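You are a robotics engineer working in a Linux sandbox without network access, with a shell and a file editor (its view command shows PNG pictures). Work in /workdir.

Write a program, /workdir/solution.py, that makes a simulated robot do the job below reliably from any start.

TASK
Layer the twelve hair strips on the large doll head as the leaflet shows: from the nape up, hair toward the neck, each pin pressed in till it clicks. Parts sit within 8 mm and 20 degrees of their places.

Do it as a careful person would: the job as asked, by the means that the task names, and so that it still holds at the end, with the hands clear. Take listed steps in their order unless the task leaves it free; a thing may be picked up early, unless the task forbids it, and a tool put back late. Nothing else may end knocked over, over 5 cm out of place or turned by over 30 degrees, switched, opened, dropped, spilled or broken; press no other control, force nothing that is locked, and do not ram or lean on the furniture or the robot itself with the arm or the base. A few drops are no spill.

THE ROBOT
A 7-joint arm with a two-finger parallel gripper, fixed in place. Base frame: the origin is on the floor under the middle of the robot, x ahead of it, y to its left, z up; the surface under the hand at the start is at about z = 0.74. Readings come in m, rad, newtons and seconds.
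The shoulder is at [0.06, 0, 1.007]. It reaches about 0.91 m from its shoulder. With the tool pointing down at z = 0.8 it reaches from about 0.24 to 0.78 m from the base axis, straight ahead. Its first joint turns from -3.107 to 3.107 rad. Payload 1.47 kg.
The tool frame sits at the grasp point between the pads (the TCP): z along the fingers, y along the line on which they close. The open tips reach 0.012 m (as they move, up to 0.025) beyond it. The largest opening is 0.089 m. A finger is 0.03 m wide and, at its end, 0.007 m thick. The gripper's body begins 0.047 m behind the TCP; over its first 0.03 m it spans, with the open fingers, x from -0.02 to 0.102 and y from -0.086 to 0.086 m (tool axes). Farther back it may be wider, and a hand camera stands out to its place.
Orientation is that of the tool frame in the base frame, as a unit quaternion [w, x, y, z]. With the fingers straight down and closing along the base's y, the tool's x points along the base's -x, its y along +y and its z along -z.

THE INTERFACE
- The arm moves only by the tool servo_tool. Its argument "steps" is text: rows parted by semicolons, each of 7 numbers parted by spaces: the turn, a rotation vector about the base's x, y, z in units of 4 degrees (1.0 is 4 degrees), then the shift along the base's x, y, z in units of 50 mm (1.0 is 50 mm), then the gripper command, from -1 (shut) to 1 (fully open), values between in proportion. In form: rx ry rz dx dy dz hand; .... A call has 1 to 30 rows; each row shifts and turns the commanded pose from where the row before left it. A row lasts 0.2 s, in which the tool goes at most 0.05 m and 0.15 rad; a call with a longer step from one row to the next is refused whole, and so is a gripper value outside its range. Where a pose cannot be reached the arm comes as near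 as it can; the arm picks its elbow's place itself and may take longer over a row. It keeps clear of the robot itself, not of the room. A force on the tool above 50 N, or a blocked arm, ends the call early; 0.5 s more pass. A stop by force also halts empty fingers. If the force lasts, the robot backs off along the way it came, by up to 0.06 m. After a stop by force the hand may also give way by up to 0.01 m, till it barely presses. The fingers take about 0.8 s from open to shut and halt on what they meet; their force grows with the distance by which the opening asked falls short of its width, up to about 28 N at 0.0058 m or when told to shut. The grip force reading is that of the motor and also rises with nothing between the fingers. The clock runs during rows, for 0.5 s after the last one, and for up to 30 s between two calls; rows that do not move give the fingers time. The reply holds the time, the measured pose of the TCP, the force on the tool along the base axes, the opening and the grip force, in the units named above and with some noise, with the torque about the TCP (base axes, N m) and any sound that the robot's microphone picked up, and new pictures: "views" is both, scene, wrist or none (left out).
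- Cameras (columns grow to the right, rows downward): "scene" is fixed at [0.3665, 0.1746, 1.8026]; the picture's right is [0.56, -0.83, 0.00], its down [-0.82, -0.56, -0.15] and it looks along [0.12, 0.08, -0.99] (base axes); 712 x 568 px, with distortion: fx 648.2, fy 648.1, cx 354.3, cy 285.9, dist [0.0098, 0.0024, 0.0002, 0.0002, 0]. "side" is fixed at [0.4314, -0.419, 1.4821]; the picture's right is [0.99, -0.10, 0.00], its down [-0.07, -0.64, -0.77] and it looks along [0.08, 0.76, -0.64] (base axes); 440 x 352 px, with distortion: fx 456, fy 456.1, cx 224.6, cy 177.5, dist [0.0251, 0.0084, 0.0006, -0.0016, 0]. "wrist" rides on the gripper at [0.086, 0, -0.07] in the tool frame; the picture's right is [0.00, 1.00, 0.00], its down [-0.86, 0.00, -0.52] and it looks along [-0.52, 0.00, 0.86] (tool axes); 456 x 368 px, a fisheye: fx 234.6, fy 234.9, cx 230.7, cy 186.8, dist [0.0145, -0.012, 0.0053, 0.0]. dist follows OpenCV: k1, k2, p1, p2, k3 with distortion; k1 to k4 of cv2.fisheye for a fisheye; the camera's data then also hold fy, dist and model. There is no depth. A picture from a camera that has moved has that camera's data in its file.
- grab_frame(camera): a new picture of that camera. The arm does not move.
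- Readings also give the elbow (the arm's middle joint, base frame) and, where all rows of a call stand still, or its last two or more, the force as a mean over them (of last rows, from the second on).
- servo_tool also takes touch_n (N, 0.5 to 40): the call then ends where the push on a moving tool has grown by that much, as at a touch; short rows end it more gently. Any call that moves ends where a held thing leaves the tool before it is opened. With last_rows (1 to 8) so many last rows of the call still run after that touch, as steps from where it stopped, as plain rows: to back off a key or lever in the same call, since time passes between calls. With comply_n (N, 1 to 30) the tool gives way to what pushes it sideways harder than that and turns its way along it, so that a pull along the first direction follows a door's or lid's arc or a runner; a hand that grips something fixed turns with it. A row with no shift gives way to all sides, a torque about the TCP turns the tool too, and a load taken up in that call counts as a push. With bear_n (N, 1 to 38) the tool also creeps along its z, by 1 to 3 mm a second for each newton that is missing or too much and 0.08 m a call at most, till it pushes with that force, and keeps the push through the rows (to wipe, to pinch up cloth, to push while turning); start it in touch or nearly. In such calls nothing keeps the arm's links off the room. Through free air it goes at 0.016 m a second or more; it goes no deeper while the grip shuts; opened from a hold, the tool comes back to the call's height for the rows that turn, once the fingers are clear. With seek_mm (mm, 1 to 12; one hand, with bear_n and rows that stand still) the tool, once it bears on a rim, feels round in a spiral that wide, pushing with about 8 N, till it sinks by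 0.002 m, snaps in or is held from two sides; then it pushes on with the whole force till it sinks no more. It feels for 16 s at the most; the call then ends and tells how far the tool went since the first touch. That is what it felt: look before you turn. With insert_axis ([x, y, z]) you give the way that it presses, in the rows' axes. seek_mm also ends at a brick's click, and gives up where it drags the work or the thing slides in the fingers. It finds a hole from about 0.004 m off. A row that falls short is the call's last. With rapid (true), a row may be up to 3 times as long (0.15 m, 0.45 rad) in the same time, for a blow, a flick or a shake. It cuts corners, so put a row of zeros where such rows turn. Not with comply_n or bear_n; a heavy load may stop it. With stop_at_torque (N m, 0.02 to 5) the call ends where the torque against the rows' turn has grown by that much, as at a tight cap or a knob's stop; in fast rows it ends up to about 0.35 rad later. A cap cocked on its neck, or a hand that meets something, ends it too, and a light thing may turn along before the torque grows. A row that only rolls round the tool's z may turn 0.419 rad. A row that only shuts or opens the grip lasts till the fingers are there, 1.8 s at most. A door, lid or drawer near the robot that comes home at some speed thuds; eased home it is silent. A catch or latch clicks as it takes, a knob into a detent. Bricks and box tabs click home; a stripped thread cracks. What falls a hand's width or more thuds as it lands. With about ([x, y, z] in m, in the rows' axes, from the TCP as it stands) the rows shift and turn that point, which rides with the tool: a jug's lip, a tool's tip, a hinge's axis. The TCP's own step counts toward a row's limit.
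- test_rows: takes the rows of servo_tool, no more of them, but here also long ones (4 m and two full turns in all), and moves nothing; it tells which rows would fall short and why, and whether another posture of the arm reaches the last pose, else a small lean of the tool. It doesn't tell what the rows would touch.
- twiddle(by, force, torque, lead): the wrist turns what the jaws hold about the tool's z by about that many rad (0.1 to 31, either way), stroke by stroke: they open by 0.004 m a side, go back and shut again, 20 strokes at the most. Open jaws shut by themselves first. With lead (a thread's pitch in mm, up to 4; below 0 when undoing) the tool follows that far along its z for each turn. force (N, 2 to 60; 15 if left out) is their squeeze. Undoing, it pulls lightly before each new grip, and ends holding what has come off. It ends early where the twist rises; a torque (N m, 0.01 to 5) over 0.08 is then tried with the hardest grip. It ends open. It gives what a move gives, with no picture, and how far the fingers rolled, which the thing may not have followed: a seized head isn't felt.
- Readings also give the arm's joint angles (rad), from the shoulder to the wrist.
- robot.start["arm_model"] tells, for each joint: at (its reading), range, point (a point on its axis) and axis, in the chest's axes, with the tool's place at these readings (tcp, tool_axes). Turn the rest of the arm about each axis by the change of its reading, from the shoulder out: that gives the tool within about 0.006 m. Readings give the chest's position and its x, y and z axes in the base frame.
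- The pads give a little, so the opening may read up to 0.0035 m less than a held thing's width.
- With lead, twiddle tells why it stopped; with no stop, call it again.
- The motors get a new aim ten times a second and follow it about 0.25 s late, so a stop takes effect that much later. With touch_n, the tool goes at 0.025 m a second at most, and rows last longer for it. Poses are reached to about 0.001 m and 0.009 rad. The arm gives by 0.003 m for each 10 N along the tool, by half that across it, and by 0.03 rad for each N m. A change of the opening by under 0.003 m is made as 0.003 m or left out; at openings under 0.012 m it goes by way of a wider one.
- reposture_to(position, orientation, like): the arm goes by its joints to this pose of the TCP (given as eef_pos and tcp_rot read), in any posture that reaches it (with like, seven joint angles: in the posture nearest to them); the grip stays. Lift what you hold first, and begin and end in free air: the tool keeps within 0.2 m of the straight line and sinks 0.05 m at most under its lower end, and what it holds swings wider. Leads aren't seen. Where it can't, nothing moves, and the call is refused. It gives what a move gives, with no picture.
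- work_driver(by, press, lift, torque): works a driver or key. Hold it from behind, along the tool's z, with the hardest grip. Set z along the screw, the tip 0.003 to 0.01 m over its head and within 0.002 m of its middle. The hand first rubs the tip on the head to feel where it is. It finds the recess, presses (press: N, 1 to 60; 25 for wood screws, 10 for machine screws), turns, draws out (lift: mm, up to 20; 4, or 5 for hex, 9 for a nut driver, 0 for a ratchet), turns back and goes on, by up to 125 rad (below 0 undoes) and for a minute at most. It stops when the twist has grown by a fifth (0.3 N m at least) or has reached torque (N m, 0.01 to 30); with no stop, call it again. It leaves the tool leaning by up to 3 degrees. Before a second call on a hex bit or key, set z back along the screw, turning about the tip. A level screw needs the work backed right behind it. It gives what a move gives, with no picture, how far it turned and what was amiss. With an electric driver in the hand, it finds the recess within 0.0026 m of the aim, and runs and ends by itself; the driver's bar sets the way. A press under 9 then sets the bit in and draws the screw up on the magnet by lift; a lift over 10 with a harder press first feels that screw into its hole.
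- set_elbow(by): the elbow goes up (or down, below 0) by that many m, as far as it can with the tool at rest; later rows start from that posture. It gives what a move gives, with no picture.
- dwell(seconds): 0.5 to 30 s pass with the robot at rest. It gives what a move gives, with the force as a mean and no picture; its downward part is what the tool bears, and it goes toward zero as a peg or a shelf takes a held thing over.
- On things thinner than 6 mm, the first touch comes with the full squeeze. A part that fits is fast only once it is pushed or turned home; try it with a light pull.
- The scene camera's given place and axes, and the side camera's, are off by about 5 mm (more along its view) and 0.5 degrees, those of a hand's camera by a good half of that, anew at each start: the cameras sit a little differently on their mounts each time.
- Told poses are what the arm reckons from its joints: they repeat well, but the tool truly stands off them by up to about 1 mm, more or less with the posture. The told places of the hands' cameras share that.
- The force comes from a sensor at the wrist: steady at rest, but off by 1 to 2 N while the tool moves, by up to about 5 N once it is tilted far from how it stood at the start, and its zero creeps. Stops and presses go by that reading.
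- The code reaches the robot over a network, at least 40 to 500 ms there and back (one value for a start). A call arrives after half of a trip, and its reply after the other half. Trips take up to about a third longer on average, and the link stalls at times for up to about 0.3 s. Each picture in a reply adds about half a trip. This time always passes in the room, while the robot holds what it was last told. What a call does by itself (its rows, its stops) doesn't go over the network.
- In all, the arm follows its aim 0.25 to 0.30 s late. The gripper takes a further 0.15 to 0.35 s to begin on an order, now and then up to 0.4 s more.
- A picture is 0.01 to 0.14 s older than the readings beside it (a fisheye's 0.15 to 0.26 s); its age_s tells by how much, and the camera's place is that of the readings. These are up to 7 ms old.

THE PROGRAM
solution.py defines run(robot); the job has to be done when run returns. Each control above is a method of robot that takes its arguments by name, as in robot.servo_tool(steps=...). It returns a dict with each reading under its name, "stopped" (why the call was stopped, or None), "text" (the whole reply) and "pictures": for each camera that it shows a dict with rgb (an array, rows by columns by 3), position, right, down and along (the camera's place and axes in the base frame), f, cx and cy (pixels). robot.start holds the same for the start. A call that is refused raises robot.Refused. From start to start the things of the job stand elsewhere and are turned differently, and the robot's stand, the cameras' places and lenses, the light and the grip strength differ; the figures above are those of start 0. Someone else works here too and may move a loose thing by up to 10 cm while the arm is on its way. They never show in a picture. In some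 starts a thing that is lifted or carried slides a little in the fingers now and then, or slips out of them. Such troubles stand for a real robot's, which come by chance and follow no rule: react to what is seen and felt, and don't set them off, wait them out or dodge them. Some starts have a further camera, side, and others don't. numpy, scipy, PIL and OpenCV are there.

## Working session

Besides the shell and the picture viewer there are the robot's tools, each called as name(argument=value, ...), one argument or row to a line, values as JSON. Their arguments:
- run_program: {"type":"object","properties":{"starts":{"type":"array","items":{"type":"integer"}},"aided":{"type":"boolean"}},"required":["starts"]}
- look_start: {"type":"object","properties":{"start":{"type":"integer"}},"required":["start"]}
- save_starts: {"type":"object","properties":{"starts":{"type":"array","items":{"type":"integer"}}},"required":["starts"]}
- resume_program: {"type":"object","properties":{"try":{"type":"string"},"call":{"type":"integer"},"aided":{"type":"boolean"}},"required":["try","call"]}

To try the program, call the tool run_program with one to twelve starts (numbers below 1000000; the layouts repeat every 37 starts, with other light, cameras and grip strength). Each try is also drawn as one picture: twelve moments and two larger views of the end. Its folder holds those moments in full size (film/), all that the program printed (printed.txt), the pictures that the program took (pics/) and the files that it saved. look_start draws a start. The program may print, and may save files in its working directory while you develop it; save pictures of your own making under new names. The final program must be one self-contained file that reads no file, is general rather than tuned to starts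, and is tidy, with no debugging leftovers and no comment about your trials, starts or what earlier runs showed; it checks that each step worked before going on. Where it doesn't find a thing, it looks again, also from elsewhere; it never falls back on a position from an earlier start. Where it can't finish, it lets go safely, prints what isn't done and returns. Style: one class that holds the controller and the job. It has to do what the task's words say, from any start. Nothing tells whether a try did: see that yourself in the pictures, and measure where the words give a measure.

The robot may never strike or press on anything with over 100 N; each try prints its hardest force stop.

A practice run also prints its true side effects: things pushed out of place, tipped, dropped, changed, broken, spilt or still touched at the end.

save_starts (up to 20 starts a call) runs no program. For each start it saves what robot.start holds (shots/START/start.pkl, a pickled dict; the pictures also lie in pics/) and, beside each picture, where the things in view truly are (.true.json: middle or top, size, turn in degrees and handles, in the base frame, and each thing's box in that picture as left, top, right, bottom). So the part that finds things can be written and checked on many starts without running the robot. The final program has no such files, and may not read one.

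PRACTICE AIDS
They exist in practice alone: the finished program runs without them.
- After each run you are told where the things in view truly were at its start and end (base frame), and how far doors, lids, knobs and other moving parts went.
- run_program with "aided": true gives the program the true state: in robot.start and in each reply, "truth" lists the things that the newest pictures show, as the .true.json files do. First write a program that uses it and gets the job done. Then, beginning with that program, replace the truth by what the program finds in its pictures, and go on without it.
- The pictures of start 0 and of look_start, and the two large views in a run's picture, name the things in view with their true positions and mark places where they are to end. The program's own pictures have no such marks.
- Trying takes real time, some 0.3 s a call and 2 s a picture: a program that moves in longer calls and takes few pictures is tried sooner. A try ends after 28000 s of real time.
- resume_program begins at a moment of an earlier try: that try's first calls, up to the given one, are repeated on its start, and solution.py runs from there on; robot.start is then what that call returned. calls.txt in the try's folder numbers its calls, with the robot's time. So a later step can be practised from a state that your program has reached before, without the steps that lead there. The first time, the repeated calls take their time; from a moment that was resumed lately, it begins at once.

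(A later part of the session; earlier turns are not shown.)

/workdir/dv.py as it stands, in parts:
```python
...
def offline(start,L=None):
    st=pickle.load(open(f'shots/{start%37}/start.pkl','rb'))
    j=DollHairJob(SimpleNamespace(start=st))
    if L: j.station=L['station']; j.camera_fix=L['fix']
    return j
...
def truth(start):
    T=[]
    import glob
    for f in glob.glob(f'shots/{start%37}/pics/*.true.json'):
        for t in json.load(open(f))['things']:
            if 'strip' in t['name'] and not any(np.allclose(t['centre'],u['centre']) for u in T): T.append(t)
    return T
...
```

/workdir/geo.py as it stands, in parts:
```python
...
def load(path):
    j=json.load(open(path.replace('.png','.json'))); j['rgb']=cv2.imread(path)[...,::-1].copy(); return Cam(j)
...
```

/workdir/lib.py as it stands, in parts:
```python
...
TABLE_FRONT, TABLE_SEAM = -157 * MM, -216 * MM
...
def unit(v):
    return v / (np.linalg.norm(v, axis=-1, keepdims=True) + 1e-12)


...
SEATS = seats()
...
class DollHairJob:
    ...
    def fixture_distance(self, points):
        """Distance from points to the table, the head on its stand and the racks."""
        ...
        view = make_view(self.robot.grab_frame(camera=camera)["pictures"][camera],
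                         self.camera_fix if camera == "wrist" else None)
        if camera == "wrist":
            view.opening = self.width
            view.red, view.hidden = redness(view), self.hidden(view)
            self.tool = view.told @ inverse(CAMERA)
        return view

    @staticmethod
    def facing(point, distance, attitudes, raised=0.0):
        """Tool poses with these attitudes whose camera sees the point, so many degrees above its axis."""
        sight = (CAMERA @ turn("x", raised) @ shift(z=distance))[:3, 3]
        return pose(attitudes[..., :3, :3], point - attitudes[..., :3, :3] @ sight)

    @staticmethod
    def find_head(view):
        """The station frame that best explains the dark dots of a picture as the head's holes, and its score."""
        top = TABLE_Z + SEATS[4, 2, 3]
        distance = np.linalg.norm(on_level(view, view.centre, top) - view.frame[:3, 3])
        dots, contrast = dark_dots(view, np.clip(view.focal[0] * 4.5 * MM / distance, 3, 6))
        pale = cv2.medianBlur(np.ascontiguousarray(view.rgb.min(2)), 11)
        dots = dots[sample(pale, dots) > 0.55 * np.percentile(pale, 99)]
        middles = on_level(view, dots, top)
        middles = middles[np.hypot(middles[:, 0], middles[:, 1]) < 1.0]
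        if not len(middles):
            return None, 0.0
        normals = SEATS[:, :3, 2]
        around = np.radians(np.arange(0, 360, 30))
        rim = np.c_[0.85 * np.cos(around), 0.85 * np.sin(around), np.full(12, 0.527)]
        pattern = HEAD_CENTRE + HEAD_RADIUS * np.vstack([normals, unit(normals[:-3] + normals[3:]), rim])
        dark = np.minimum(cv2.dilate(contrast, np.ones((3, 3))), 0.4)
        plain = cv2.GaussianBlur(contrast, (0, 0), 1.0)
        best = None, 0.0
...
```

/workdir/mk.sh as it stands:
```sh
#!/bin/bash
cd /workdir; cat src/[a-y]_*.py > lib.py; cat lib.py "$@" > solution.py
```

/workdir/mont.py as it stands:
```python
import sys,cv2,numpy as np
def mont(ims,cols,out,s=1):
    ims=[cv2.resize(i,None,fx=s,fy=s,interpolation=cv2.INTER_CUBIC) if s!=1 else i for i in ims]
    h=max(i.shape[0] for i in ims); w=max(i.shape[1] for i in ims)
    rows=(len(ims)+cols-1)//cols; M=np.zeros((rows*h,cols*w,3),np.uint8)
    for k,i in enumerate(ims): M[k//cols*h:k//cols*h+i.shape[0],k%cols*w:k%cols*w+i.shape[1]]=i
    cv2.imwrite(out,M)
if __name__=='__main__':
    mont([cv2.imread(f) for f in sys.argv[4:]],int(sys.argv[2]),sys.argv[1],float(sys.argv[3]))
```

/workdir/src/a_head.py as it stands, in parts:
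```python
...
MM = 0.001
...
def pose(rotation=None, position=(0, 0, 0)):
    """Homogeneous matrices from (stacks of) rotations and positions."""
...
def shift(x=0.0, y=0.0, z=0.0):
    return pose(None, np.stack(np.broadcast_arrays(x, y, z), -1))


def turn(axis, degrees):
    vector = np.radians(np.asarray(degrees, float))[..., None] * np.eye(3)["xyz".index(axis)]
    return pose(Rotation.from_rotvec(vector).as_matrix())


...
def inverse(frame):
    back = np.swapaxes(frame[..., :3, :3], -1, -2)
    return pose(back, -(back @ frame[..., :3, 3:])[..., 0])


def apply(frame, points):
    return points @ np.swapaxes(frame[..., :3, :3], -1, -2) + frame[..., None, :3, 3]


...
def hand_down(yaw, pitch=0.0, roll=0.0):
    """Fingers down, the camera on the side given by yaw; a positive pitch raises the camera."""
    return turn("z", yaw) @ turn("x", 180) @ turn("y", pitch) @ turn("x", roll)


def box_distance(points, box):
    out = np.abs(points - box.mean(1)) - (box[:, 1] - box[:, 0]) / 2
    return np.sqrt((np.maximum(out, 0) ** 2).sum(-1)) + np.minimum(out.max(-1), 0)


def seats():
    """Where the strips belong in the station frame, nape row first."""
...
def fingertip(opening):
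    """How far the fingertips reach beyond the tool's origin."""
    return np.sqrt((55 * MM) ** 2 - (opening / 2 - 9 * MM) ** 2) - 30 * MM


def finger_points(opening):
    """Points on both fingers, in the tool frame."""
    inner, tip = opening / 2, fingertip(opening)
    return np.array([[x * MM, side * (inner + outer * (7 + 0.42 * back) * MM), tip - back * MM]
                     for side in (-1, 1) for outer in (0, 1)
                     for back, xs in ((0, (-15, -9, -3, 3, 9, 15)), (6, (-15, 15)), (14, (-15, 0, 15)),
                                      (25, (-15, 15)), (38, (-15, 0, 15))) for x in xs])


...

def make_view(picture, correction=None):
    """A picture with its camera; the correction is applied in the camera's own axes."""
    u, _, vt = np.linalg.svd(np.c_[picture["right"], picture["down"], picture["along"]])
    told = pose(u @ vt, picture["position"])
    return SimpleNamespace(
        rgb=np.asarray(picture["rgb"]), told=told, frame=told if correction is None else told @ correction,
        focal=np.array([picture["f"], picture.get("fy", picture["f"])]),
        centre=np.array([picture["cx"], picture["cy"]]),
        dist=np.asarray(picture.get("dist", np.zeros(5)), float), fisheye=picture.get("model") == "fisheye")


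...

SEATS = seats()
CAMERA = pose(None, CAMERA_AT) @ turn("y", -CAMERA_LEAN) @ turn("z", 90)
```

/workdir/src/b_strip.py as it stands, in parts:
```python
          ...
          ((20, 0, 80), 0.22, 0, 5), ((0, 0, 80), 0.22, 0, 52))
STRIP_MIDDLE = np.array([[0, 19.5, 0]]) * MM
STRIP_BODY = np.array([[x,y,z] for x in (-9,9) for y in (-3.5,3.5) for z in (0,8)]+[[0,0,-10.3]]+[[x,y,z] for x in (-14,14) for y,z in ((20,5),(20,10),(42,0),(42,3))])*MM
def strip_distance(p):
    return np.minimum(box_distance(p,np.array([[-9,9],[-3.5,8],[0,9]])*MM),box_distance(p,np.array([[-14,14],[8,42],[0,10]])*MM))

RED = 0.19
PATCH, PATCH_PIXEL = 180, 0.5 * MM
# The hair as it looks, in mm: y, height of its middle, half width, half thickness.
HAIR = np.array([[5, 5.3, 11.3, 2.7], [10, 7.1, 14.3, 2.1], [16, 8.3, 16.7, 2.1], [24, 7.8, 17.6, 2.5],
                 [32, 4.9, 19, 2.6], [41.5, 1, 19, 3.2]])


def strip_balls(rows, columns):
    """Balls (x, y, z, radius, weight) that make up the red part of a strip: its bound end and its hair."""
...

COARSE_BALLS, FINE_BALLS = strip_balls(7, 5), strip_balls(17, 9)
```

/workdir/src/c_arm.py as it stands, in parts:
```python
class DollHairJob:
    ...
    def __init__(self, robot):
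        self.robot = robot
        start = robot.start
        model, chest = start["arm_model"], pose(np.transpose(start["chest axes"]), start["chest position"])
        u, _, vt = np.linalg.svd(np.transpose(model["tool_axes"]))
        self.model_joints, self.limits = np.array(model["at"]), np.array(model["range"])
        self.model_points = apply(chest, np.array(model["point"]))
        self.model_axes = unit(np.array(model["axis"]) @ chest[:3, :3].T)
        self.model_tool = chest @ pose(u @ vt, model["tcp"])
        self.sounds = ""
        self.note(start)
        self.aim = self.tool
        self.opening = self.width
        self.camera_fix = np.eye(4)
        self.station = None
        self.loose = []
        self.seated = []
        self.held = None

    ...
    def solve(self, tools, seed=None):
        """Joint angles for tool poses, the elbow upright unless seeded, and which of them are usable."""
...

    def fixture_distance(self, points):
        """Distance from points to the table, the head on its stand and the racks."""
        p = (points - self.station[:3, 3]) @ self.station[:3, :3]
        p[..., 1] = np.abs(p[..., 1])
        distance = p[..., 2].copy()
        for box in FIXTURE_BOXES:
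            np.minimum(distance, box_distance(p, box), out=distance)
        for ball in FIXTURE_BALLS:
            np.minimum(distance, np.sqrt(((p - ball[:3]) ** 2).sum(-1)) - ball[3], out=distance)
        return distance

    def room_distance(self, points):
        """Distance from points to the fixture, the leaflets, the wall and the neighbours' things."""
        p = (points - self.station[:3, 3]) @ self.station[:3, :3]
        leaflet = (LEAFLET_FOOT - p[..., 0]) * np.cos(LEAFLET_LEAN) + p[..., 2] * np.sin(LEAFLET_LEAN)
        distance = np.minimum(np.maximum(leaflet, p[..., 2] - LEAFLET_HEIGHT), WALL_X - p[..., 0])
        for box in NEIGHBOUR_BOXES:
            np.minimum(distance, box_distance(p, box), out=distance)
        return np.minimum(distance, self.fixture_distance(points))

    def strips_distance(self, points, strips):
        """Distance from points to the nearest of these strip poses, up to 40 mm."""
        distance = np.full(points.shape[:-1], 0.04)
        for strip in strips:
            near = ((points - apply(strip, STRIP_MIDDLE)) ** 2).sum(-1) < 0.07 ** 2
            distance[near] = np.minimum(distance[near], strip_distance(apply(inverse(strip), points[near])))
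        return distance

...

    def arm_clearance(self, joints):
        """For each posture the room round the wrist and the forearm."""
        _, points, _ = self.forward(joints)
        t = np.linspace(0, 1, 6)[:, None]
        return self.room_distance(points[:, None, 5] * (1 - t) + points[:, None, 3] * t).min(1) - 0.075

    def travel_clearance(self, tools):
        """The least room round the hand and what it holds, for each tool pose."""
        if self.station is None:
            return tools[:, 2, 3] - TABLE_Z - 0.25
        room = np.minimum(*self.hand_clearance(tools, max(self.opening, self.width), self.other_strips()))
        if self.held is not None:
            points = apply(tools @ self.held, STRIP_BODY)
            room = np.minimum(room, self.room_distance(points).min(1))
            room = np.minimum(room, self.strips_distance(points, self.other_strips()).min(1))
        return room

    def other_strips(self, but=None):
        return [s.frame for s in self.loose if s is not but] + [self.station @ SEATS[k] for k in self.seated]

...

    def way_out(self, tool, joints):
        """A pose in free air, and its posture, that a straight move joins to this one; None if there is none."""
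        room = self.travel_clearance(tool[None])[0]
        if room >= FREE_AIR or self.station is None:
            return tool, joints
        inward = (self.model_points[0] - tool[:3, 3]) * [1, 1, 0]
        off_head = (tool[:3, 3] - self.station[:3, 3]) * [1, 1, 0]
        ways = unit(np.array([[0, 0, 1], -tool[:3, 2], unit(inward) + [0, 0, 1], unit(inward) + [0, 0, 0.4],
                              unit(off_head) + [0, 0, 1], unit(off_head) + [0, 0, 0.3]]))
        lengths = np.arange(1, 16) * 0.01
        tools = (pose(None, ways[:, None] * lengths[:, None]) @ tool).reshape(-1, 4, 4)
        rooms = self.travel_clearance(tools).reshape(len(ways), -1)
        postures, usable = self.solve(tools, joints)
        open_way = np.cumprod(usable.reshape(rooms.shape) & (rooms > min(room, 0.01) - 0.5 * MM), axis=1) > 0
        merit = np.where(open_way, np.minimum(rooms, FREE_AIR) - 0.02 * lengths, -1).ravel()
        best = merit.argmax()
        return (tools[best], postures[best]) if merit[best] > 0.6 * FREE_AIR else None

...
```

```bash
cd /workdir; python3 - <<'EOF'
s=open('src/a_head.py').read()
a=s.index("def finger_points"); b=s.index("def make_view")
s=s[:a]+'''def hand_model():
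    """Balls that cover the hand: x, y, z and radius in the tool frame, and the share of a finger's travel each makes."""
    fingers = [[x, 0.01 + outer * (7 + 0.42 * back), -back, 0, 1] for outer in (0, 1)
               for back, xs in ((0, (-15, -9, -3, 3, 9, 15)), (6, (-15, 15)), (14, (-15, 0, 15)), (25, (-15, 15)),
                                (38, (-15, 0, 15))) for x in xs]
    links = [[0, 26, -61, 17, 1], [0, 14, -47, 17, 1], [0, 34.5, -76, 16, 0.5]]
    body = [[0, 10, -66, 22, 0], [0, 30, -66, 22, 0], [0, 23, -96, 31, 0], [0, 10, -125, 39, 0]]
    body += [[x, y, -50, 4, 0] for x in (-17, 17) for y in (10, 28, 43)]
    camera = [[90, 0, -77, 24, 0], [70, 0, -105, 12, 0], [50, 0, -122, 12, 0]]
    wrist = [[-36, 0, -108, 20, 0], [-36, 0, -132, 20, 0], [0, 0, -96, 31, 0], [0, 0, -160, 40, 0],
             [0, 0, -190, 44, 0], [0, 0, -225, 50, 0], [0, 0, -255, 50, 0]]
    half = np.array(fingers + links + body)
    return np.vstack([half, half * [1, -1, 1, 1, 1], camera, wrist]) * [MM, MM, MM, MM, 1]


def hand_points(opening):
    """The centres of the hand's balls at this opening, or at each of several."""
    opening = np.asarray(opening, float)[..., None]
    x, y, z, _, share = HAND.T
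    return np.stack(np.broadcast_arrays(x, y + np.sign(y) * share * opening / 2, z + share * fingertip(opening)), -1)


'''+s[b:]
s=s.replace("SEATS = seats()\n","SEATS, HAND = seats(), hand_model()\n")
open('src/a_head.py','w').write(s)

s=open('src/b_strip.py').read()
a=s.index("STRIP_MIDDLE ="); b=s.index("RED = ")
s=s[:a]+'''STRIP_MIDDLE = np.array([[0, 19.5, 0]]) * MM
PIN_TIP = np.array([0, 0, -10.3]) * MM
SEAT_HEIGHT = 2.2 * MM
LYING = shift(z=9.8 * MM) @ turn("x", -18)
# The hair as it feels, in mm: y, height of its middle, half width, half thickness.
SHELL = np.array([[5, 6.6, 9.4, 1.4], [10, 7.8, 11, 1.3], [16, 9.3, 12.6, 1.3], [21, 9.2, 13.1, 1.3], [27, 7.8, 13.3, 1.2],
                  [33, 6.1, 13.6, 1.1], [38, 5, 13.9, 0.9], [42.3, 4.2, 14, 0.7]])
BOUND_END = np.array([PIN_TIP / MM, [0, 0, -5], *product((-9, 0, 9), (-3.5, 3.5), (0, 8))]) * MM
STRIP_BODY = np.vstack([BOUND_END, np.array([[width * i, y, z + half * j] for y, z, width, half in SHELL
                                             for i, j in product((-1, 0, 1), (-1, 1))]) * MM])
STRIP_BOXES = np.array([[[-9, 9], [-3.5, 4], [-10, 8]], [[-13, 13], [4, 28], [5, 10.7]],
                        [[-14, 14], [28, 42.5], [3.4, 8.8]]]) * MM
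'''+s[b:]
s=s.replace('''

COARSE_BALLS, FINE_BALLS = strip_balls(7, 5), strip_balls(17, 9)
''','''

def pad_cover(points, offsets, depths, margin):
    """How many of the points (tool axes) a pad covers, for each sideways offset and each depth of its tip."""
    across = np.clip((15 * MM - np.abs(points[:, None, :, 0] - offsets[:, None])) / margin, 0, 1)
    along = np.clip((depths - points[:, :, 2:]) / margin, 0, 1)
    return across @ along


def grasp_kinds():
    """Ways to take a strip: name, hand, the places (mm) for one pad and the other, what to keep off, reluctance."""
    edge = np.array([[np.interp(y, SHELL[:, 0], SHELL[:, 2]), y, np.interp(y, SHELL[:, 0], SHELL[:, 1]) - 1.5]
                     for y in range(12, 42, 3)])
    side = np.array(list(product([9], (-3, -1, 1), (2.5, 4, 6, 7.5))))
    end = np.array(list(product(range(-8, 9, 2), [0], (2, 5.5))))
    face = np.array(list(product((-9, -3, 3, 9), (11, 18, 26, 35), [0])))
    none, mirror = np.zeros((0, 3)), [-1, 1, 1]
    return (("end", hand_down(-90), side, side * mirror, STRIP_BODY[len(BOUND_END):] / MM - [0, 1.2, 0], 0),
            ("hair", hand_down(-90), edge, edge * mirror, none, 0.5),
            ("length", hand_down(0), end - [0, 3.5, 0], end + [0, 42.5, 0], none, 0.7),
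            ("faces", turn("x", -6) @ hand_down(0, 0, 90), face + [0, 0, 5], face + [0, 0, 10], BOUND_END / MM, 1.2))


def grasp_table():
    """Grasps of a strip as a record array; `tool` is the tool's pose in the strip frame."""
    offsets, depths = np.arange(-30, 31) * MM, np.arange(-15, 22, 0.5) * MM
    skews = np.array([(0, 0)] + [(a * i, a * j) for a in (-28, -14, 14, 28) for i, j in ((1, 0), (0, 1))])
    angles, skews = map(np.array, zip(*product(np.arange(-180, 180, 7.5), skews)))
    rows = []
    for name, hand, one, other, avoid, reluctance in grasp_kinds():
        frames = (pose(None, np.mean([one, other], (0, 1)) * MM) @ hand @ turn("y", angles)
                  @ turn("x", skews[:, 0]) @ turn("z", skews[:, 1]))
        one, other, avoid, body = (apply(inverse(frames), p) for p in (one * MM, other * MM, avoid * MM, STRIP_BODY))
        cover = np.minimum(*(pad_cover(p, offsets, depths, 2 * MM) for p in (one, other))) / one.shape[1]
        usable = (cover >= 0.35) & (pad_cover(avoid, offsets, depths, 0.1 * MM) == 0)
        for k in np.nonzero(usable.any((1, 2)))[0]:
            merits = (np.where(usable[k], cover[k] - shallow * depths - aside * offsets[:, None] - offsets[:, None] ** 2, -99)
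                      for shallow, aside in ((20, 0), (130, 0), (900, 0), (60, 150), (60, -150)))
            for i, j in sorted({np.unravel_index(merit.argmax(), merit.shape) for merit in merits}):
                under = (np.abs(body[k, :, 0] - offsets[i]) < 17 * MM) & (body[k, :, 2] < depths[j] + 2 * MM)
                spread = np.r_[body[k, under, 1], one[k, :, 1].mean(), other[k, :, 1].mean()]
                width, skew = np.ptp(spread), np.abs(skews[k]).sum()
                tool = frames[k] @ shift(offsets[i], spread.min() + width / 2, depths[j] - fingertip(width))
                cost = reluctance + 2 * (1 - cover[k, i, j]) + skew / 10
                seats_pin = name == "end" and skew == 0 and abs(angles[k]) < 25 and cover[k, i, j] > 0.6
                rows += [(name, tool, width, cost, skew, seats_pin), (name, tool @ turn("z", 180), width, cost, skew, False)]
    return np.rec.array(rows, dtype=[("name", "U6"), ("tool", float, (4, 4)), ("width", float), ("cost", float),
                                     ("skew", float), ("seats_pin", bool)])


COARSE_BALLS, FINE_BALLS, GRASPS = strip_balls(7, 5), strip_balls(17, 9), grasp_table()
''')
open('src/b_strip.py','w').write(s)

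s=open('src/c_arm.py').read()
a=s.index("    def strips_distance"); b=s.index("    def arm_clearance")
s=s[:a]+'''    @staticmethod
    def strips_distance(points, strips):
        """Distance from points to the nearest of these strip poses; it is exact up to 45 mm."""
        distance = np.full(points.shape[:-1], 1.0)
        for strip in strips:
            near = ((points - apply(strip, STRIP_MIDDLE)) ** 2).sum(-1) < 0.075 ** 2
            local = apply(inverse(strip), points[near])
            distance[near] = np.min([distance[near]] + [box_distance(local, box) for box in STRIP_BOXES], 0)
        return distance

    def hand_clearance(self, tools, opening, strips=()):
        """For each tool pose the room round the fingers and the room round the rest of the hand."""
        points = apply(tools, hand_points(opening))
        room = np.minimum(self.room_distance(points), self.strips_distance(points, strips)) - HAND[:, 3]
        return room[:, HAND[:, 3] == 0].min(1), room[:, HAND[:, 3] > 0].min(1)

'''+s[b:]
open('src/c_arm.py','w').write(s)
EOF
./mk.sh; python3 -c "
import time;t=time.time()
from dv import *
print(time.time()-t,len(GRASPS))
for n in ('end','hair','length','faces'): print(n,(GRASPS.name==n).sum(),((GRASPS.name==n)&(GRASPS.skew==0)).sum())
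for g in GRASPS[GRASPS.seats_pin]:
    T=g.tool; print('delta %.1f'%np.degrees(np.arctan2(-T[1,2],-T[2,2])),(apply(T,np.array([[-0.015,0,fingertip(g.width)]]))[0]*1e3).round(1),'w %.1f cost %.2f'%(g.width*1e3,g.cost))
"
```

```text
3.610496997833252 12312
end 2218 370
hair 3610 402
length 3668 412
faces 2816 328
delta -22.5 [0.  4.  3.3] w 18.8 cost 0.30
delta -22.5 [0.  4.4 2.4] w 18.8 cost 0.13
delta -22.5 [0.  4.6 1.9] w 18.8 cost 0.09
delta -22.5 [-0.   3.5  2. ] w 18.0 cost 0.34
delta -15.0 [0.  3.8 2.7] w 18.8 cost 0.29
delta -15.0 [0.  4.  1.7] w 18.8 cost 0.10
delta -15.0 [0.  4.2 1.2] w 18.8 cost 0.06
delta -15.0 [-0.   3.1  1.4] w 18.0 cost 0.34
delta -7.5 [0.  3.4 2.1] w 18.8 cost 0.28
delta -7.5 [0.  3.6 1.1] w 18.8 cost 0.06
delta -7.5 [-0.   2.6  0.9] w 18.0 cost 0.34
delta 0.0 [0.2 3.  2. ] w 18.4 cost 0.38
delta 0.0 [0.2 3.  0.5] w 18.4 cost 0.00
delta 7.5 [0.  2.5 1. ] w 18.8 cost 0.27
delta 7.5 [0.  2.4 0. ] w 18.8 cost 0.06
delta 7.5 [-0.   1.4  0.1] w 18.0 cost 0.35
delta 15.0 [-0.   0.7 -0.1] w 18.0 cost 0.35
delta 15.0 [-0.   0.6 -0.6] w 18.0 cost 0.31
delta 22.5 [-0.   0.  -0.3] w 18.8 cost 0.34
delta 22.5 [-0.  -0.1 -0.8] w 18.8 cost 0.30
```

```bash
cd /workdir; python3 - <<'EOF'
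s=open('src/b_strip.py').read()
s=s.replace("""                cost = reluctance + 2 * (1 - cover[k, i, j]) + skew / 10
                seats_pin = name == "end" and skew == 0 and abs(angles[k]) < 25 and cover[k, i, j] > 0.6
                rows += [(name, tool, width, cost, skew, seats_pin), (name, tool @ turn("z", 180), width, cost, skew, False)]
    return np.rec.array(rows, dtype=[("name", "U6"), ("tool", float, (4, 4)), ("width", float), ("cost", float),
                                     ("skew", float), ("seats_pin", bool)])
""","""                cost = reluctance + 2 * (1 - cover[k, i, j]) + skew / 10
                rows += [(name, tool @ turn("z", half), width, cost, skew) for half in (0, 180)]
    return np.rec.array(rows, dtype=GRASP)


def pinning_grasps():
    \"\"\"Grasps across the bound end, the camera in front of it, with which the pin can be pressed home.\"\"\"
    rows = []
    for lean, tip in product((0, -7, 7, -14, 14, -21, 21), (1.5, 3)):
        depth = (3.2 * np.sin(np.radians(lean)) + (5 - tip) * np.cos(np.radians(lean))) * MM
        tool = shift(0, 3.2 * MM, 5 * MM) @ hand_down(-90, lean) @ shift(15 * MM, 0, depth - fingertip(18 * MM))
        rows.append(("pinning", tool, 18 * MM, (lean / 18) ** 2 + (tip - 1.5) / 2, 0))
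    return np.rec.array(rows, dtype=GRASP)
""")
s=s.replace("COARSE_BALLS, FINE_BALLS, GRASPS = strip_balls(7, 5), strip_balls(17, 9), grasp_table()","COARSE_BALLS, FINE_BALLS = strip_balls(7, 5), strip_balls(17, 9)\nPINNING, CARRYING = pinning_grasps(), grasp_table()")
s=s.replace("RED = 0.19\n",'GRASP = [("name", "U7"), ("tool", float, (4, 4)), ("width", float), ("cost", float), ("skew", float)]\nHOVER = 28 * MM\nRED = 0.19\n')
open('src/b_strip.py','w').write(s)
EOF
./mk.sh; cat > lay.py <<'EOF'
from dv import *
import glob
heads=pickle.load(open('heads.pkl','rb')); out={}
ref={'cracked eye':(-8.8,-338.2),'leaflet':(337.6,0)}
for s in range(37):
    h=heads[s]; yaw=round(h[1]/45)*45; S=shift(h[2],h[3],0.74)@turn('z',yaw); got=[]
    for ss in (s,s+37):
      for f in glob.glob(f'shots/{ss}/pics/*.true.json'):
        for t in json.load(open(f))['things']:
            if t['name'] in ref: got.append(np.array(t['centre'][:2])-S[:2,:2]@np.array(ref[t['name']])*1e-3)
    got=[g for g in got if np.linalg.norm(g-S[:2,3])<0.03]
    j=offline(s); T=truth(s)
    if got: S[:2,3]=np.mean(got,0)
    def cands(t):
        c=np.cos(np.radians(t['tilt'])); sn=np.sin(np.radians(t['tilt'])); ext=(t['foot_top_z'][1]-t['foot_top_z'][0])*1e3
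        ph=np.radians(np.arange(0,360,2)); up=np.c_[sn*np.cos(ph),sn*np.sin(ph),np.full(len(ph),c)]
        e=np.abs(np.abs(up)@[28,46,21]-ext); up=up[e<max(e.min()+0.3,1.0)]
        if t['tilt']==18 and abs(t['centre'][2]-0.744)<0.0011: up=np.array([[0,-sn,c]])
        # x axis has the told yaw
        b=-np.arcsin(up[:,0]); a=np.arctan2(up[:,1],up[:,2])
        return pose(None,t['centre'])@turn('z',t['yaw']+180)@turn('y',np.degrees(b))@turn('x',np.degrees(a))@shift(0,-0.0195,-0.0003)
    C=[cands(t) for t in T]
    def score(S):
        j.station=S; tot=0; fr=[]
        for F in C:
            d=j.fixture_distance(apply(F,STRIP_BODY)); n=len(BOUND_END)
            e=np.minimum(np.abs(d[:,2:].min(1).clip(None,0)),0.004)*2+np.minimum(np.abs(d[:,:n].min(1)),0.003)+np.minimum(np.abs(d[:,n:].min(1)),0.004)
            tot+=e.min(); fr.append((F[e.argmin()],e.min()))
        return tot,fr
    if not got:
        opts=[(score(shift(dx,dy)@S)[0]+0.05*np.hypot(dx,dy),dx,dy) for dx in np.arange(-12,13,2)*MM for dy in np.arange(-12,13,2)*MM]
        _,dx,dy=min(opts); S=shift(dx,dy)@S
    tot,fr=score(S); out[s]=dict(station=S,strips=[f for f,_ in fr],T=T)
    print(s,len(got),len(T),'r %.2f'%np.hypot(S[0,3]-0.06,S[1,3]),[(t['tilt'],round(e*1e3)) for t,(_,e) in zip(T,fr) if e>0.0035])
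pickle.dump(out,open('lay.pkl','wb'))
EOF
python3 lay.py
```

```text
0 0 12 r 0.53 [(2, 4)]
1 0 12 r 0.53 []
2 0 12 r 0.49 []
3 0 12 r 0.57 []
4 0 12 r 0.47 []
5 0 12 r 0.40 [(2, 5)]
6 0 12 r 0.54 [(65, 4)]
7 0 12 r 0.48 []
8 3 12 r 0.39 []
9 0 12 r 0.50 [(2, 5)]
10 0 12 r 0.50 [(2, 5)]
11 0 12 r 0.57 []
12 0 12 r 0.51 []
13 0 12 r 0.52 [(2, 4)]
14 3 12 r 0.48 [(2, 5), (2, 5)]
15 0 12 r 0.48 []
16 0 12 r 0.52 []
17 0 12 r 0.51 []
18 3 12 r 0.60 []
19 0 12 r 0.55 [(2, 4)]
20 3 12 r 0.42 []
21 0 12 r 0.59 []
22 0 12 r 0.42 [(2, 5)]
23 0 12 r 0.55 []
24 0 12 r 0.59 []
25 0 12 r 0.52 [(21, 7)]
26 0 12 r 0.51 [(2, 4)]
27 0 12 r 0.51 []
28 0 12 r 0.48 [(2, 5)]
29 0 12 r 0.50 [(2, 5)]
30 0 12 r 0.53 []
31 3 12 r 0.54 []
32 0 12 r 0.57 []
33 3 12 r 0.54 []
34 0 12 r 0.43 []
35 0 12 r 0.47 [(42, 12)]
36 0 12 r 0.47 [(2, 5)]
```

```bash
cd /workdir; cat > src/f_plan.py <<'EOF'

    # ---------------------------------------------------------------- planning

    def effort(self, stages, strips, costs):
        """Adds to the costs how tight and awkward the stages (tool poses, openings) are; infinite if impossible.

        The arm has to reach the first stage and the last."""
        costs, spare = np.array(costs, float), np.full(len(costs), 1.0)
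        for tools, opening in stages:
            alive = np.isfinite(costs) & (spare > 0)
            fingers, hand = self.hand_clearance(tools[alive], np.broadcast_to(opening, costs.shape)[alive], strips)
            spare[alive] = np.min([spare[alive], fingers - 1.2 * MM, (hand - 3 * MM) / 3], 0)
        costs += np.where(spare > 0, 2.5 * np.clip(1 - spare / (3 * MM), 0, 1) ** 2, np.inf)
        for tools, _ in (stages[0], stages[-1]):
            alive = np.isfinite(costs)
            if alive.any():
                joints, usable = self.solve(tools[alive])
                strain = 0.4 * joints[:, 2] ** 2 + 2 * np.maximum(0.75 - joints[:, 3], 0)
                costs[alive] += np.where(usable & (self.arm_clearance(joints) > 0), strain, np.inf)
        return costs

    def seat_pose(self, hole, height=0.0):
        return self.station @ SEATS[hole] @ shift(z=SEAT_HEIGHT + height)

    def seating_costs(self, hole):
        """What it takes to press a pin into this hole with each of the pinning grasps."""
        stages = [(self.seat_pose(hole, height) @ PINNING.tool, opening)
                  for height, opening in ((0, 18 * MM), (0, 25 * MM), (22 * MM, 25 * MM))]
        return self.effort(stages, self.other_strips(), PINNING.cost)

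    @staticmethod
    def lift(frames):
        """The first move with a strip: along its pin if it stands on it, as the pin may be in a hole; else up."""
        return pose(None, 14 * MM * np.where(frames[..., 2:3, 2] > 0.9, frames[..., :3, 2], [0, 0, 1]))

    def picking_costs(self, frames, grasps, costs, strips):
        """What it takes to pick strips up with these grasps, and the opening to come with."""
        tools, best = frames @ grasps.tool, []
        for gap, reluctance in ((10 * MM, 0), (6 * MM, 0.6)):
            opening = grasps.width + gap
            stages = [(tools, opening), (tools, grasps.width), (self.lift(frames) @ tools, grasps.width),
                      (tools @ shift(z=-HOVER / 2), opening), (tools @ shift(z=-HOVER), opening)]
            best.append(self.effort(stages, strips, costs + reluctance))
        return np.minimum(*best), grasps.width + np.where(best[0] <= best[1], 10 * MM, 6 * MM)

    def best_pick(self, strip, grasps, costs):
        """The easiest of these grasps that the hand can come to, or None."""
        order = np.argsort(costs, kind="stable")
        order = order[np.isfinite(costs[order]) & ((strip.frame @ grasps.tool[order])[:, 2, 2] < -0.3)]
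        best = None
        for first in range(0, len(order), 250):
            some = order[first:first + 250]
            if best and best.cost < costs[some[0]]:
                break
            totals, openings = self.picking_costs(strip.frame, grasps[some], costs[some], self.other_strips(strip))
            for k in np.argsort(totals)[:4]:
                hover = strip.frame @ grasps.tool[some[k]] @ shift(z=-HOVER)
                if totals[k] < (best.cost if best else np.inf) and self.way_out(hover, self.solve(hover[None])[0][0], openings[k]):
                    best = SimpleNamespace(strip=strip, grasp=grasps[some[k]], opening=openings[k], cost=totals[k])
        return best

    def free_places(self, hole, strip):
        """Level frames on the table at which a lying strip could be picked up for this hole, the best first."""
        if self.places is None:
            x, y, yaw = np.array(list(product(range(-120, 215, 15), range(-195, 226, 15), range(0, 360, 30)))).T
            places = self.station @ shift(x * MM, y * MM) @ turn("z", yaw) @ shift(y=-19 * MM)
            body = apply(places @ LYING, STRIP_BODY[[0, 2, 5, 10, 13, -1, -6, -13, -18, -31, -36]])
            body[..., 2] = self.station[2, 3] + 12 * MM
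            flat = apply(inverse(self.station), body)
            room = np.minimum(self.room_distance(body, table=False), flat[..., 0] - TABLE_FRONT - 15 * MM)
            room = np.minimum(room, flat[..., 1] - TABLE_SEAM).min(1)
            self.places = places[room > 8 * MM], np.maximum(30 * MM - room[room > 8 * MM], 0) / (10 * MM)
        places, costs = self.places
        others = self.other_strips(strip)
        room = self.strips_distance(apply(places @ LYING, STRIP_BODY[::4]), others).min(1)
        costs = np.where(room > 12 * MM, costs + np.maximum(35 * MM - room, 0) / (10 * MM), np.inf)
        seating = self.seating_costs(hole)
        grasp = PINNING[np.full(len(places), seating.argmin())]
        costs = self.picking_costs(places @ LYING, grasp, costs, others)[0]
        order = np.argsort(costs)[:np.isfinite(costs).sum()]
        return places[order], costs[order]

    def best_put(self, grasp, places, costs, strips):
        """The tool pose at which to let go of a strip held in this grasp, or None."""
        tools = places @ laying(grasp.tool[None], grasp.width[None])[0]
        stages = [(tools, grasp.width + RELEASE), (tools @ shift(z=-HOVER), grasp.width + RELEASE)]
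        costs = self.effort(stages, strips, costs)
        return tools[costs.argmin()] if np.isfinite(costs).any() else None
EOF
python3 - <<'EOF'
s=open('src/b_strip.py').read()
s=s.replace("HOVER = 28 * MM\n","HOVER, RELEASE = 28 * MM, 12 * MM\n")
s=s.replace('''def pinning_grasps():''','''def laying(tools, widths):
    """How to lay a strip down, pin downward or as nearly so as the hand can lean, from each of these grasps.

    Gives the tool poses over a level frame on the table, and how poor each way is."""
    lying = turn("x", -9) @ tools
    up = lying[:, 2, :3]
    pitch = np.clip(np.arctan2(up[:, 0], -up[:, 2]), -0.48, 1.05)
    roll = np.clip(np.arcsin(np.clip(-up[:, 1], -1, 1)), -0.45, 0.45)
    best = np.c_[np.sin(pitch) * np.cos(roll), -np.sin(roll), -np.cos(pitch) * np.cos(roll)]
    short = np.arccos(np.clip((up * best).sum(1), -1, 1))
    lying = lying @ pose(Rotation.from_rotvec(unit(np.cross(best, up)) * short[:, None]).as_matrix())
    strips = lying @ inverse(tools)
    lowest = apply(strips, STRIP_BODY)[..., 2].min(1)
    hand = apply(lying, hand_points(widths + RELEASE))[..., 2] - HAND[:, 3] - np.where(HAND[:, 3] > 0, 10 * MM, 3.5 * MM)
    fall = np.maximum(lowest - hand.min(1), 0.7 * MM)
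    middles = apply(strips, STRIP_MIDDLE)[:, 0]
    poor = fall / (8 * MM) + (short > 0.2) * (2 + 3 * short + 4 * np.abs(strips[:, 2, 1]))
    return shift(-middles[:, 0], 19 * MM - middles[:, 1], fall - lowest) @ lying, poor


def pinning_grasps():''')
s=s.replace("""                rows += [(name, tool @ turn("z", half), width, cost, skew) for half in (0, 180)]
    return np.rec.array(rows, dtype=GRASP)
""","""                rows += [(name, tool @ half, width, cost, skew) for half in halves]
    grasps = np.rec.array(rows, dtype=GRASP)
    grasps.cost += laying(grasps.tool, grasps.width)[1]
    return grasps
""").replace("""    rows = []
    for name, hand,""","""    rows, halves = [], turn("z", [0, 180])
    for name, hand,""")
open('src/b_strip.py','w').write(s)
s=open('src/c_arm.py').read()
s=s.replace("def fixture_distance(self, points):","def fixture_distance(self, points, table=True):").replace("distance = p[..., 2].copy()","distance = p[..., 2] + (0 if table else 1)")
s=s.replace("def room_distance(self, points):","def room_distance(self, points, table=True):").replace("self.fixture_distance(points))","self.fixture_distance(points, table))")
s=s.replace("def travel_clearance(self, tools):","def travel_clearance(self, tools, opening=None):").replace("""        room = np.minimum(*self.hand_clearance(tools, max(self.opening, self.width), self.other_strips()))""","""        room = np.minimum(*self.hand_clearance(tools, opening or max(self.opening, self.width), self.other_strips()))""")
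s=s.replace("def way_out(self, tool, joints):","def way_out(self, tool, joints, opening=None):").replace("self.travel_clearance(tool[None])[0]","self.travel_clearance(tool[None], opening)[0]").replace("self.travel_clearance(tools).reshape","self.travel_clearance(tools, opening).reshape")
s=s.replace("        self.station = None\n","        self.station = self.places = None\n")
open('src/c_arm.py','w').write(s)
EOF
./mk.sh; cat > t15.py <<'EOF'
from dv import *
import time
lay=pickle.load(open('lay.pkl','rb'))
print(PINNING.cost.round(2))
for s in range(37):
    j=offline(s); j.station=lay[s]['station']; row=[]
    for k in range(12):
        c=j.seating_costs(k); j.seated.append(k); row.append(''.join('x' if np.isfinite(c[2*i:2*i+2]).any() else '.' for i in (5,3,1,0,2,4,6))+'%4.1f'%c.min())
    print('%2d %.2f'%(s,np.hypot(j.station[0,3]-0.06,j.station[1,3])),'|'.join(row[i] for i in (0,1,2,3,5,6,7,8,9,10,11)))
EOF
time python3 t15.py
```

```text
[0.   0.75 0.15 0.9  0.15 0.9  0.6  1.35 0.6  1.35 1.36 2.11 1.36 2.11]
 0 0.53 .xxxxxx 0.0|.xxxxxx 2.2|.xxxxxx 2.2|.xxxxxx 0.0|.xxxxxx 2.1|..xxxxx 0.0|.xxxxxx 1.3|.xxxxxx 1.3|......x 1.4|....xxx 0.6|....xxx 0.6
 1 0.53 .xxxxxx 0.0|.xxxxxx 2.2|.xxxxxx 2.2|.xxxxxx 0.0|.xxxxxx 2.1|.xxxxxx 0.0|.xxxxxx 1.3|.xxxxxx 1.3|.....xx 0.7|....xxx 0.6|....xxx 1.2
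 2 0.49 .xxxxxx 0.0|.xxxxxx 2.2|.xxxxxx 2.2|.xxxxxx 0.0|.xxxxxx 2.1|.xxxxxx 0.0|.xxxxxx 1.3|.xxxxxx 1.3|.....xx 0.8|..xxxxx 0.3|.xxxxxx 0.3
 3 0.57 .xxxxxx 0.0|.xxxxxx 2.2|.xxxxxx 2.2|.xxxxxx 0.0|.xxxxxx 2.1|...xxxx 0.0|..xxxxx 1.3|..xxxxx 1.3|....... inf|.....xx 1.2|.....xx 1.5
 4 0.47 .xxxxxx 0.0|.xxxxxx 2.2|.xxxxxx 2.2|.xxxxxx 0.0|.xxxxxx 2.1|.xxxxxx 0.0|.xxxxxx 1.3|.xxxxxx 1.3|...xxxx 0.0|..xxxxx 0.3|..xxxxx 0.3
 5 0.40 .xxxxxx 0.0|.xxxxxx 2.2|.xxx... 2.4|.xxxxxx 0.0|.xxxxxx 2.1|.xxxxxx 0.0|.xxxxxx 1.3|.xxxxxx 1.3|.xxxxxx 0.0|.xxxxxx 0.3|.xxxxxx 0.3
 6 0.54 .xxxxxx 0.0|.xxxxxx 2.2|.xxxxxx 2.2|.xxxxxx 0.0|.xxxxxx 2.1|...xxxx 0.0|.xxxxxx 1.3|.xxxxxx 1.3|....... inf|....xxx 0.6|...xxxx 0.6
 7 0.48 .xxxxxx 0.0|.xxxxxx 2.2|.xxxxxx 2.2|.xxxxxx 0.0|.xxxxxx 2.1|.xxxxxx 0.0|.xxxxxx 1.3|.xxxxxx 1.3|....xxx 0.2|..xxxxx 0.3|..xxxxx 0.3
 8 0.39 .xxxxxx 0.0|.xxxxxx 2.2|.xxxx.. 2.3|.xxxxxx 0.0|.xxxxxx 2.1|.xxxxxx 0.0|.xxxxxx 1.3|.xxxxxx 1.3|.xxxxxx 0.0|.xxxxxx 0.3|.xxxxxx 0.3
 9 0.50 .xxxxxx 0.0|.xxxxxx 2.2|.xxxxxx 2.2|.xxxxxx 0.0|.xxxxxx 2.1|.xxxxxx 0.0|.xxxxxx 1.3|.xxxxxx 1.3|.....xx 0.7|..xxxxx 0.3|..xxxxx 0.3
10 0.50 .xxxxxx 0.0|.xxxxxx 2.2|.xxxxxx 2.2|.xxxxxx 0.0|.xxxxxx 2.1|.xxxxxx 0.0|.xxxxxx 1.3|.xxxxxx 1.3|.....xx 0.8|..xxxxx 0.3|..xxxxx 0.3
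11 0.57 .xxxxxx 0.0|.xxxxxx 2.2|.xxxx.. 2.2|..xxxxx 0.0|.xxxxx. 2.1|......x 1.4|.xxxxxx 1.3|.xxxxxx 1.3|....... inf|...xxxx 0.6|.xxxxxx 0.3
12 0.51 .xxxxxx 0.0|.xxxxxx 2.2|.xxxxxx 2.2|.xxxxxx 0.0|.xxxxxx 2.1|..xxxxx 0.0|.xxxxxx 1.3|.xxxxxx 1.3|......x 1.4|...xxxx 0.3|..xxxxx 0.3
13 0.52 .xxxxxx 0.0|.xxxxxx 2.2|.xxxxxx 2.2|.xxxxxx 0.0|.xxxxxx 2.1|.xxxxxx 0.0|.xxxxxx 1.3|.xxxxxx 1.3|...xxxx 0.2|...xxxx 0.4|.....xx 1.5
14 0.48 .xxxxxx 0.0|.xxxxxx 2.2|.xxxxxx 2.2|.xxxxxx 0.0|.xxxxxx 2.1|.xxxxxx 0.0|.xxxxxx 1.3|.xxxxxx 1.3|....xxx 0.2|..xxxxx 0.3|..xxxxx 0.3
15 0.48 .xxxxxx 0.0|.xxxxxx 2.2|.xxxxxx 2.2|.xxxxxx 0.0|.xxxxxx 2.1|.xxxxxx 0.0|.xxxxxx 1.3|.xxxxxx 1.3|....xxx 0.2|..xxxxx 0.3|..xxxxx 0.3
16 0.52 .xxxxxx 0.0|.xxxxxx 2.2|.xxxxxx 2.2|.xxxxxx 0.0|.xxxxxx 2.1|.xxxxxx 0.0|.xxxxxx 1.3|.xxxxxx 1.3|.....xx 0.7|...xxxx 0.6|....xxx 0.6
17 0.51 .xxxxxx 0.0|.xxxxxx 2.2|.xxxxxx 2.2|.xxxxxx 0.0|.xxxxxx 2.1|..xxxxx 0.0|.xxxxxx 1.3|.xxxxxx 1.3|......x 1.5|...xxxx 0.3|..xxxxx 0.3
18 0.60 .xxxxxx 0.0|.xxxxxx 2.2|.xxxxxx 2.2|.xxxxxx 0.0|..xxxxx 2.1|.xxxxxx 0.0|..xxxxx 1.4|.....xx 2.4|.....xx 0.7|......x 2.0|....... inf
19 0.55 .xxxxxx 0.0|.xxxxxx 2.2|.xxxxxx 2.2|.xxxxxx 0.0|.xxxxxx 2.1|.xxxxxx 0.0|.xxxxxx 1.3|..xxxxx 1.4|.....xx 0.7|....xxx 1.0|......x 2.1
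20 0.42 .xxxxxx 0.0|.xxxxx. 2.2|.xxxxxx 2.2|.xxxxxx 0.0|.xxxxxx 2.1|.xxxxxx 0.0|.xxxxxx 1.3|.xxxxxx 1.3|.xxxxxx 0.0|.xxxxxx 0.3|.xxxxxx 0.3
21 0.59 .xxxxxx 0.0|.xxxxxx 2.2|.xxxxxx 2.2|.xxxxxx 0.0|.xxxxxx 2.1|....xxx 0.5|..xxxxx 1.3|.xxxxxx 1.3|....... inf|.....xx 1.2|....xxx 1.1
22 0.42 .xxxxxx 0.0|.xxxxx. 2.2|.xxxxxx 2.2|.xxxxxx 0.0|.xxxxxx 2.1|.xxxxxx 0.0|.xxxxxx 1.3|.xxxxxx 1.3|.xxxxxx 0.0|.xxxxxx 0.3|.xxxxxx 0.3
23 0.55 .xxxxxx 0.0|.xxxxxx 2.2|.xxxxxx 2.2|.xxxxxx 0.0|.xxxxxx 2.1|...xxxx 0.2|.xxxxxx 1.3|.xxxxxx 1.3|....... inf|....xxx 0.6|...xxxx 0.4
24 0.59 .xxxxxx 0.0|.xxxxxx 2.2|.xxxxxx 2.2|.xxxxxx 0.0|.xxxxxx 2.1|..xxxxx 0.0|..xxxxx 1.3|....xxx 1.7|......x 1.4|.....xx 1.6|....... inf
25 0.52 .xxxxxx 0.0|.xxxxxx 2.2|.xxxxxx 2.2|.xxxxxx 0.0|.xxxxxx 2.1|.xxxxxx 0.0|.xxxxxx 1.3|.xxxxxx 1.3|.....xx 0.7|...xxxx 0.4|....xxx 0.6
26 0.51 .xxxxxx 0.0|.xxxxxx 2.2|.xxxxxx 2.2|.xxxxxx 0.0|.xxxxxx 2.1|.xxxxxx 0.0|.xxxxxx 1.3|.xxxxxx 1.3|...xxxx 0.1|...xxxx 0.3|.....xx 1.2
27 0.51 .xxxxxx 0.0|.xxxxxx 2.2|.xxxxxx 2.4|.xxxxxx 0.0|.xxxxxx 2.1|..xxxxx 0.0|.xxxxxx 1.3|.xxxxxx 1.3|......x 1.9|..xxxxx 0.3|.xxxxxx 0.3
28 0.48 .xxxxxx 0.0|.xxxxxx 2.2|.xxxxxx 2.2|.xxxxxx 0.0|.xxxxxx 2.1|.xxxxxx 0.0|.xxxxxx 1.3|.xxxxxx 1.3|....xxx 0.2|..xxxxx 0.3|..xxxxx 0.3
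29 0.50 .xxxxxx 0.0|.xxxxxx 2.2|.xxxxxx 2.3|.xxxxxx 0.0|.xxxxxx 2.1|..xxxxx 0.0|.xxxxxx 1.3|.xxxxxx 1.3|......x 1.9|..xxxxx 0.3|.xxxxxx 0.3
30 0.53 .xxxxxx 0.0|.xxxxxx 2.2|.xxxxxx 2.2|.xxxxxx 0.0|.xxxxxx 2.1|..xxxxx 0.0|.xxxxxx 1.3|.xxxxxx 1.3|......x 1.4|....xxx 0.6|....xxx 0.6
31 0.54 .xxxxxx 0.0|.xxxxxx 2.2|.xxxxxx 2.2|.xxxxxx 0.0|.xxxxxx 2.1|.xxxxxx 0.0|.xxxxxx 1.3|..xxxxx 1.4|...xxxx 0.2|....xxx 0.6|......x 2.1
32 0.57 .xxxxxx 0.0|.xxxxxx 2.2|.xxxxxx 2.2|.xxxxxx 0.0|.xxxxxx 2.1|..xxxxx 0.0|..xxxxx 1.3|..xxxxx 1.3|......x 1.4|.....xx 1.2|......x 2.0
33 0.54 .xxxxxx 0.0|.xxxxxx 2.2|.xxxxxx 2.2|.xxxxxx 0.0|.xxxxxx 2.1|.xxxxxx 0.0|.xxxxxx 1.3|..xxxxx 1.4|...xxxx 0.2|....xxx 0.6|......x 2.1
34 0.43 .xxxxxx 0.0|.xxxxxx 2.2|.xxxxx. 2.2|.xxxxxx 0.0|.xxxxxx 2.1|.xxxxxx 0.0|.xxxxxx 1.3|.xxxxxx 1.3|..xxxxx 0.0|.xxxxxx 0.3|.xxxxxx 0.3
35 0.47 .xxxxxx 0.0|.xxxxxx 2.2|.xxxxxx 2.4|.xxxxxx 0.0|.xxxxxx 2.1|.xxxxxx 0.0|.xxxxxx 1.3|.xxxxxx 1.3|....xxx 0.3|.xxxxxx 0.3|.xxxxxx 0.3
36 0.47 .xxxxxx 0.0|.xxxxxx 2.2|.xxxxxx 2.2|.xxxxxx 0.0|.xxxxxx 2.1|.xxxxxx 0.0|.xxxxxx 1.3|.xxxxxx 1.3|...xxxx 0.1|..xxxxx 0.3|..xxxxx 0.3
real	0m42.470s
user	0m41.790s
sys	0m0.575s
```

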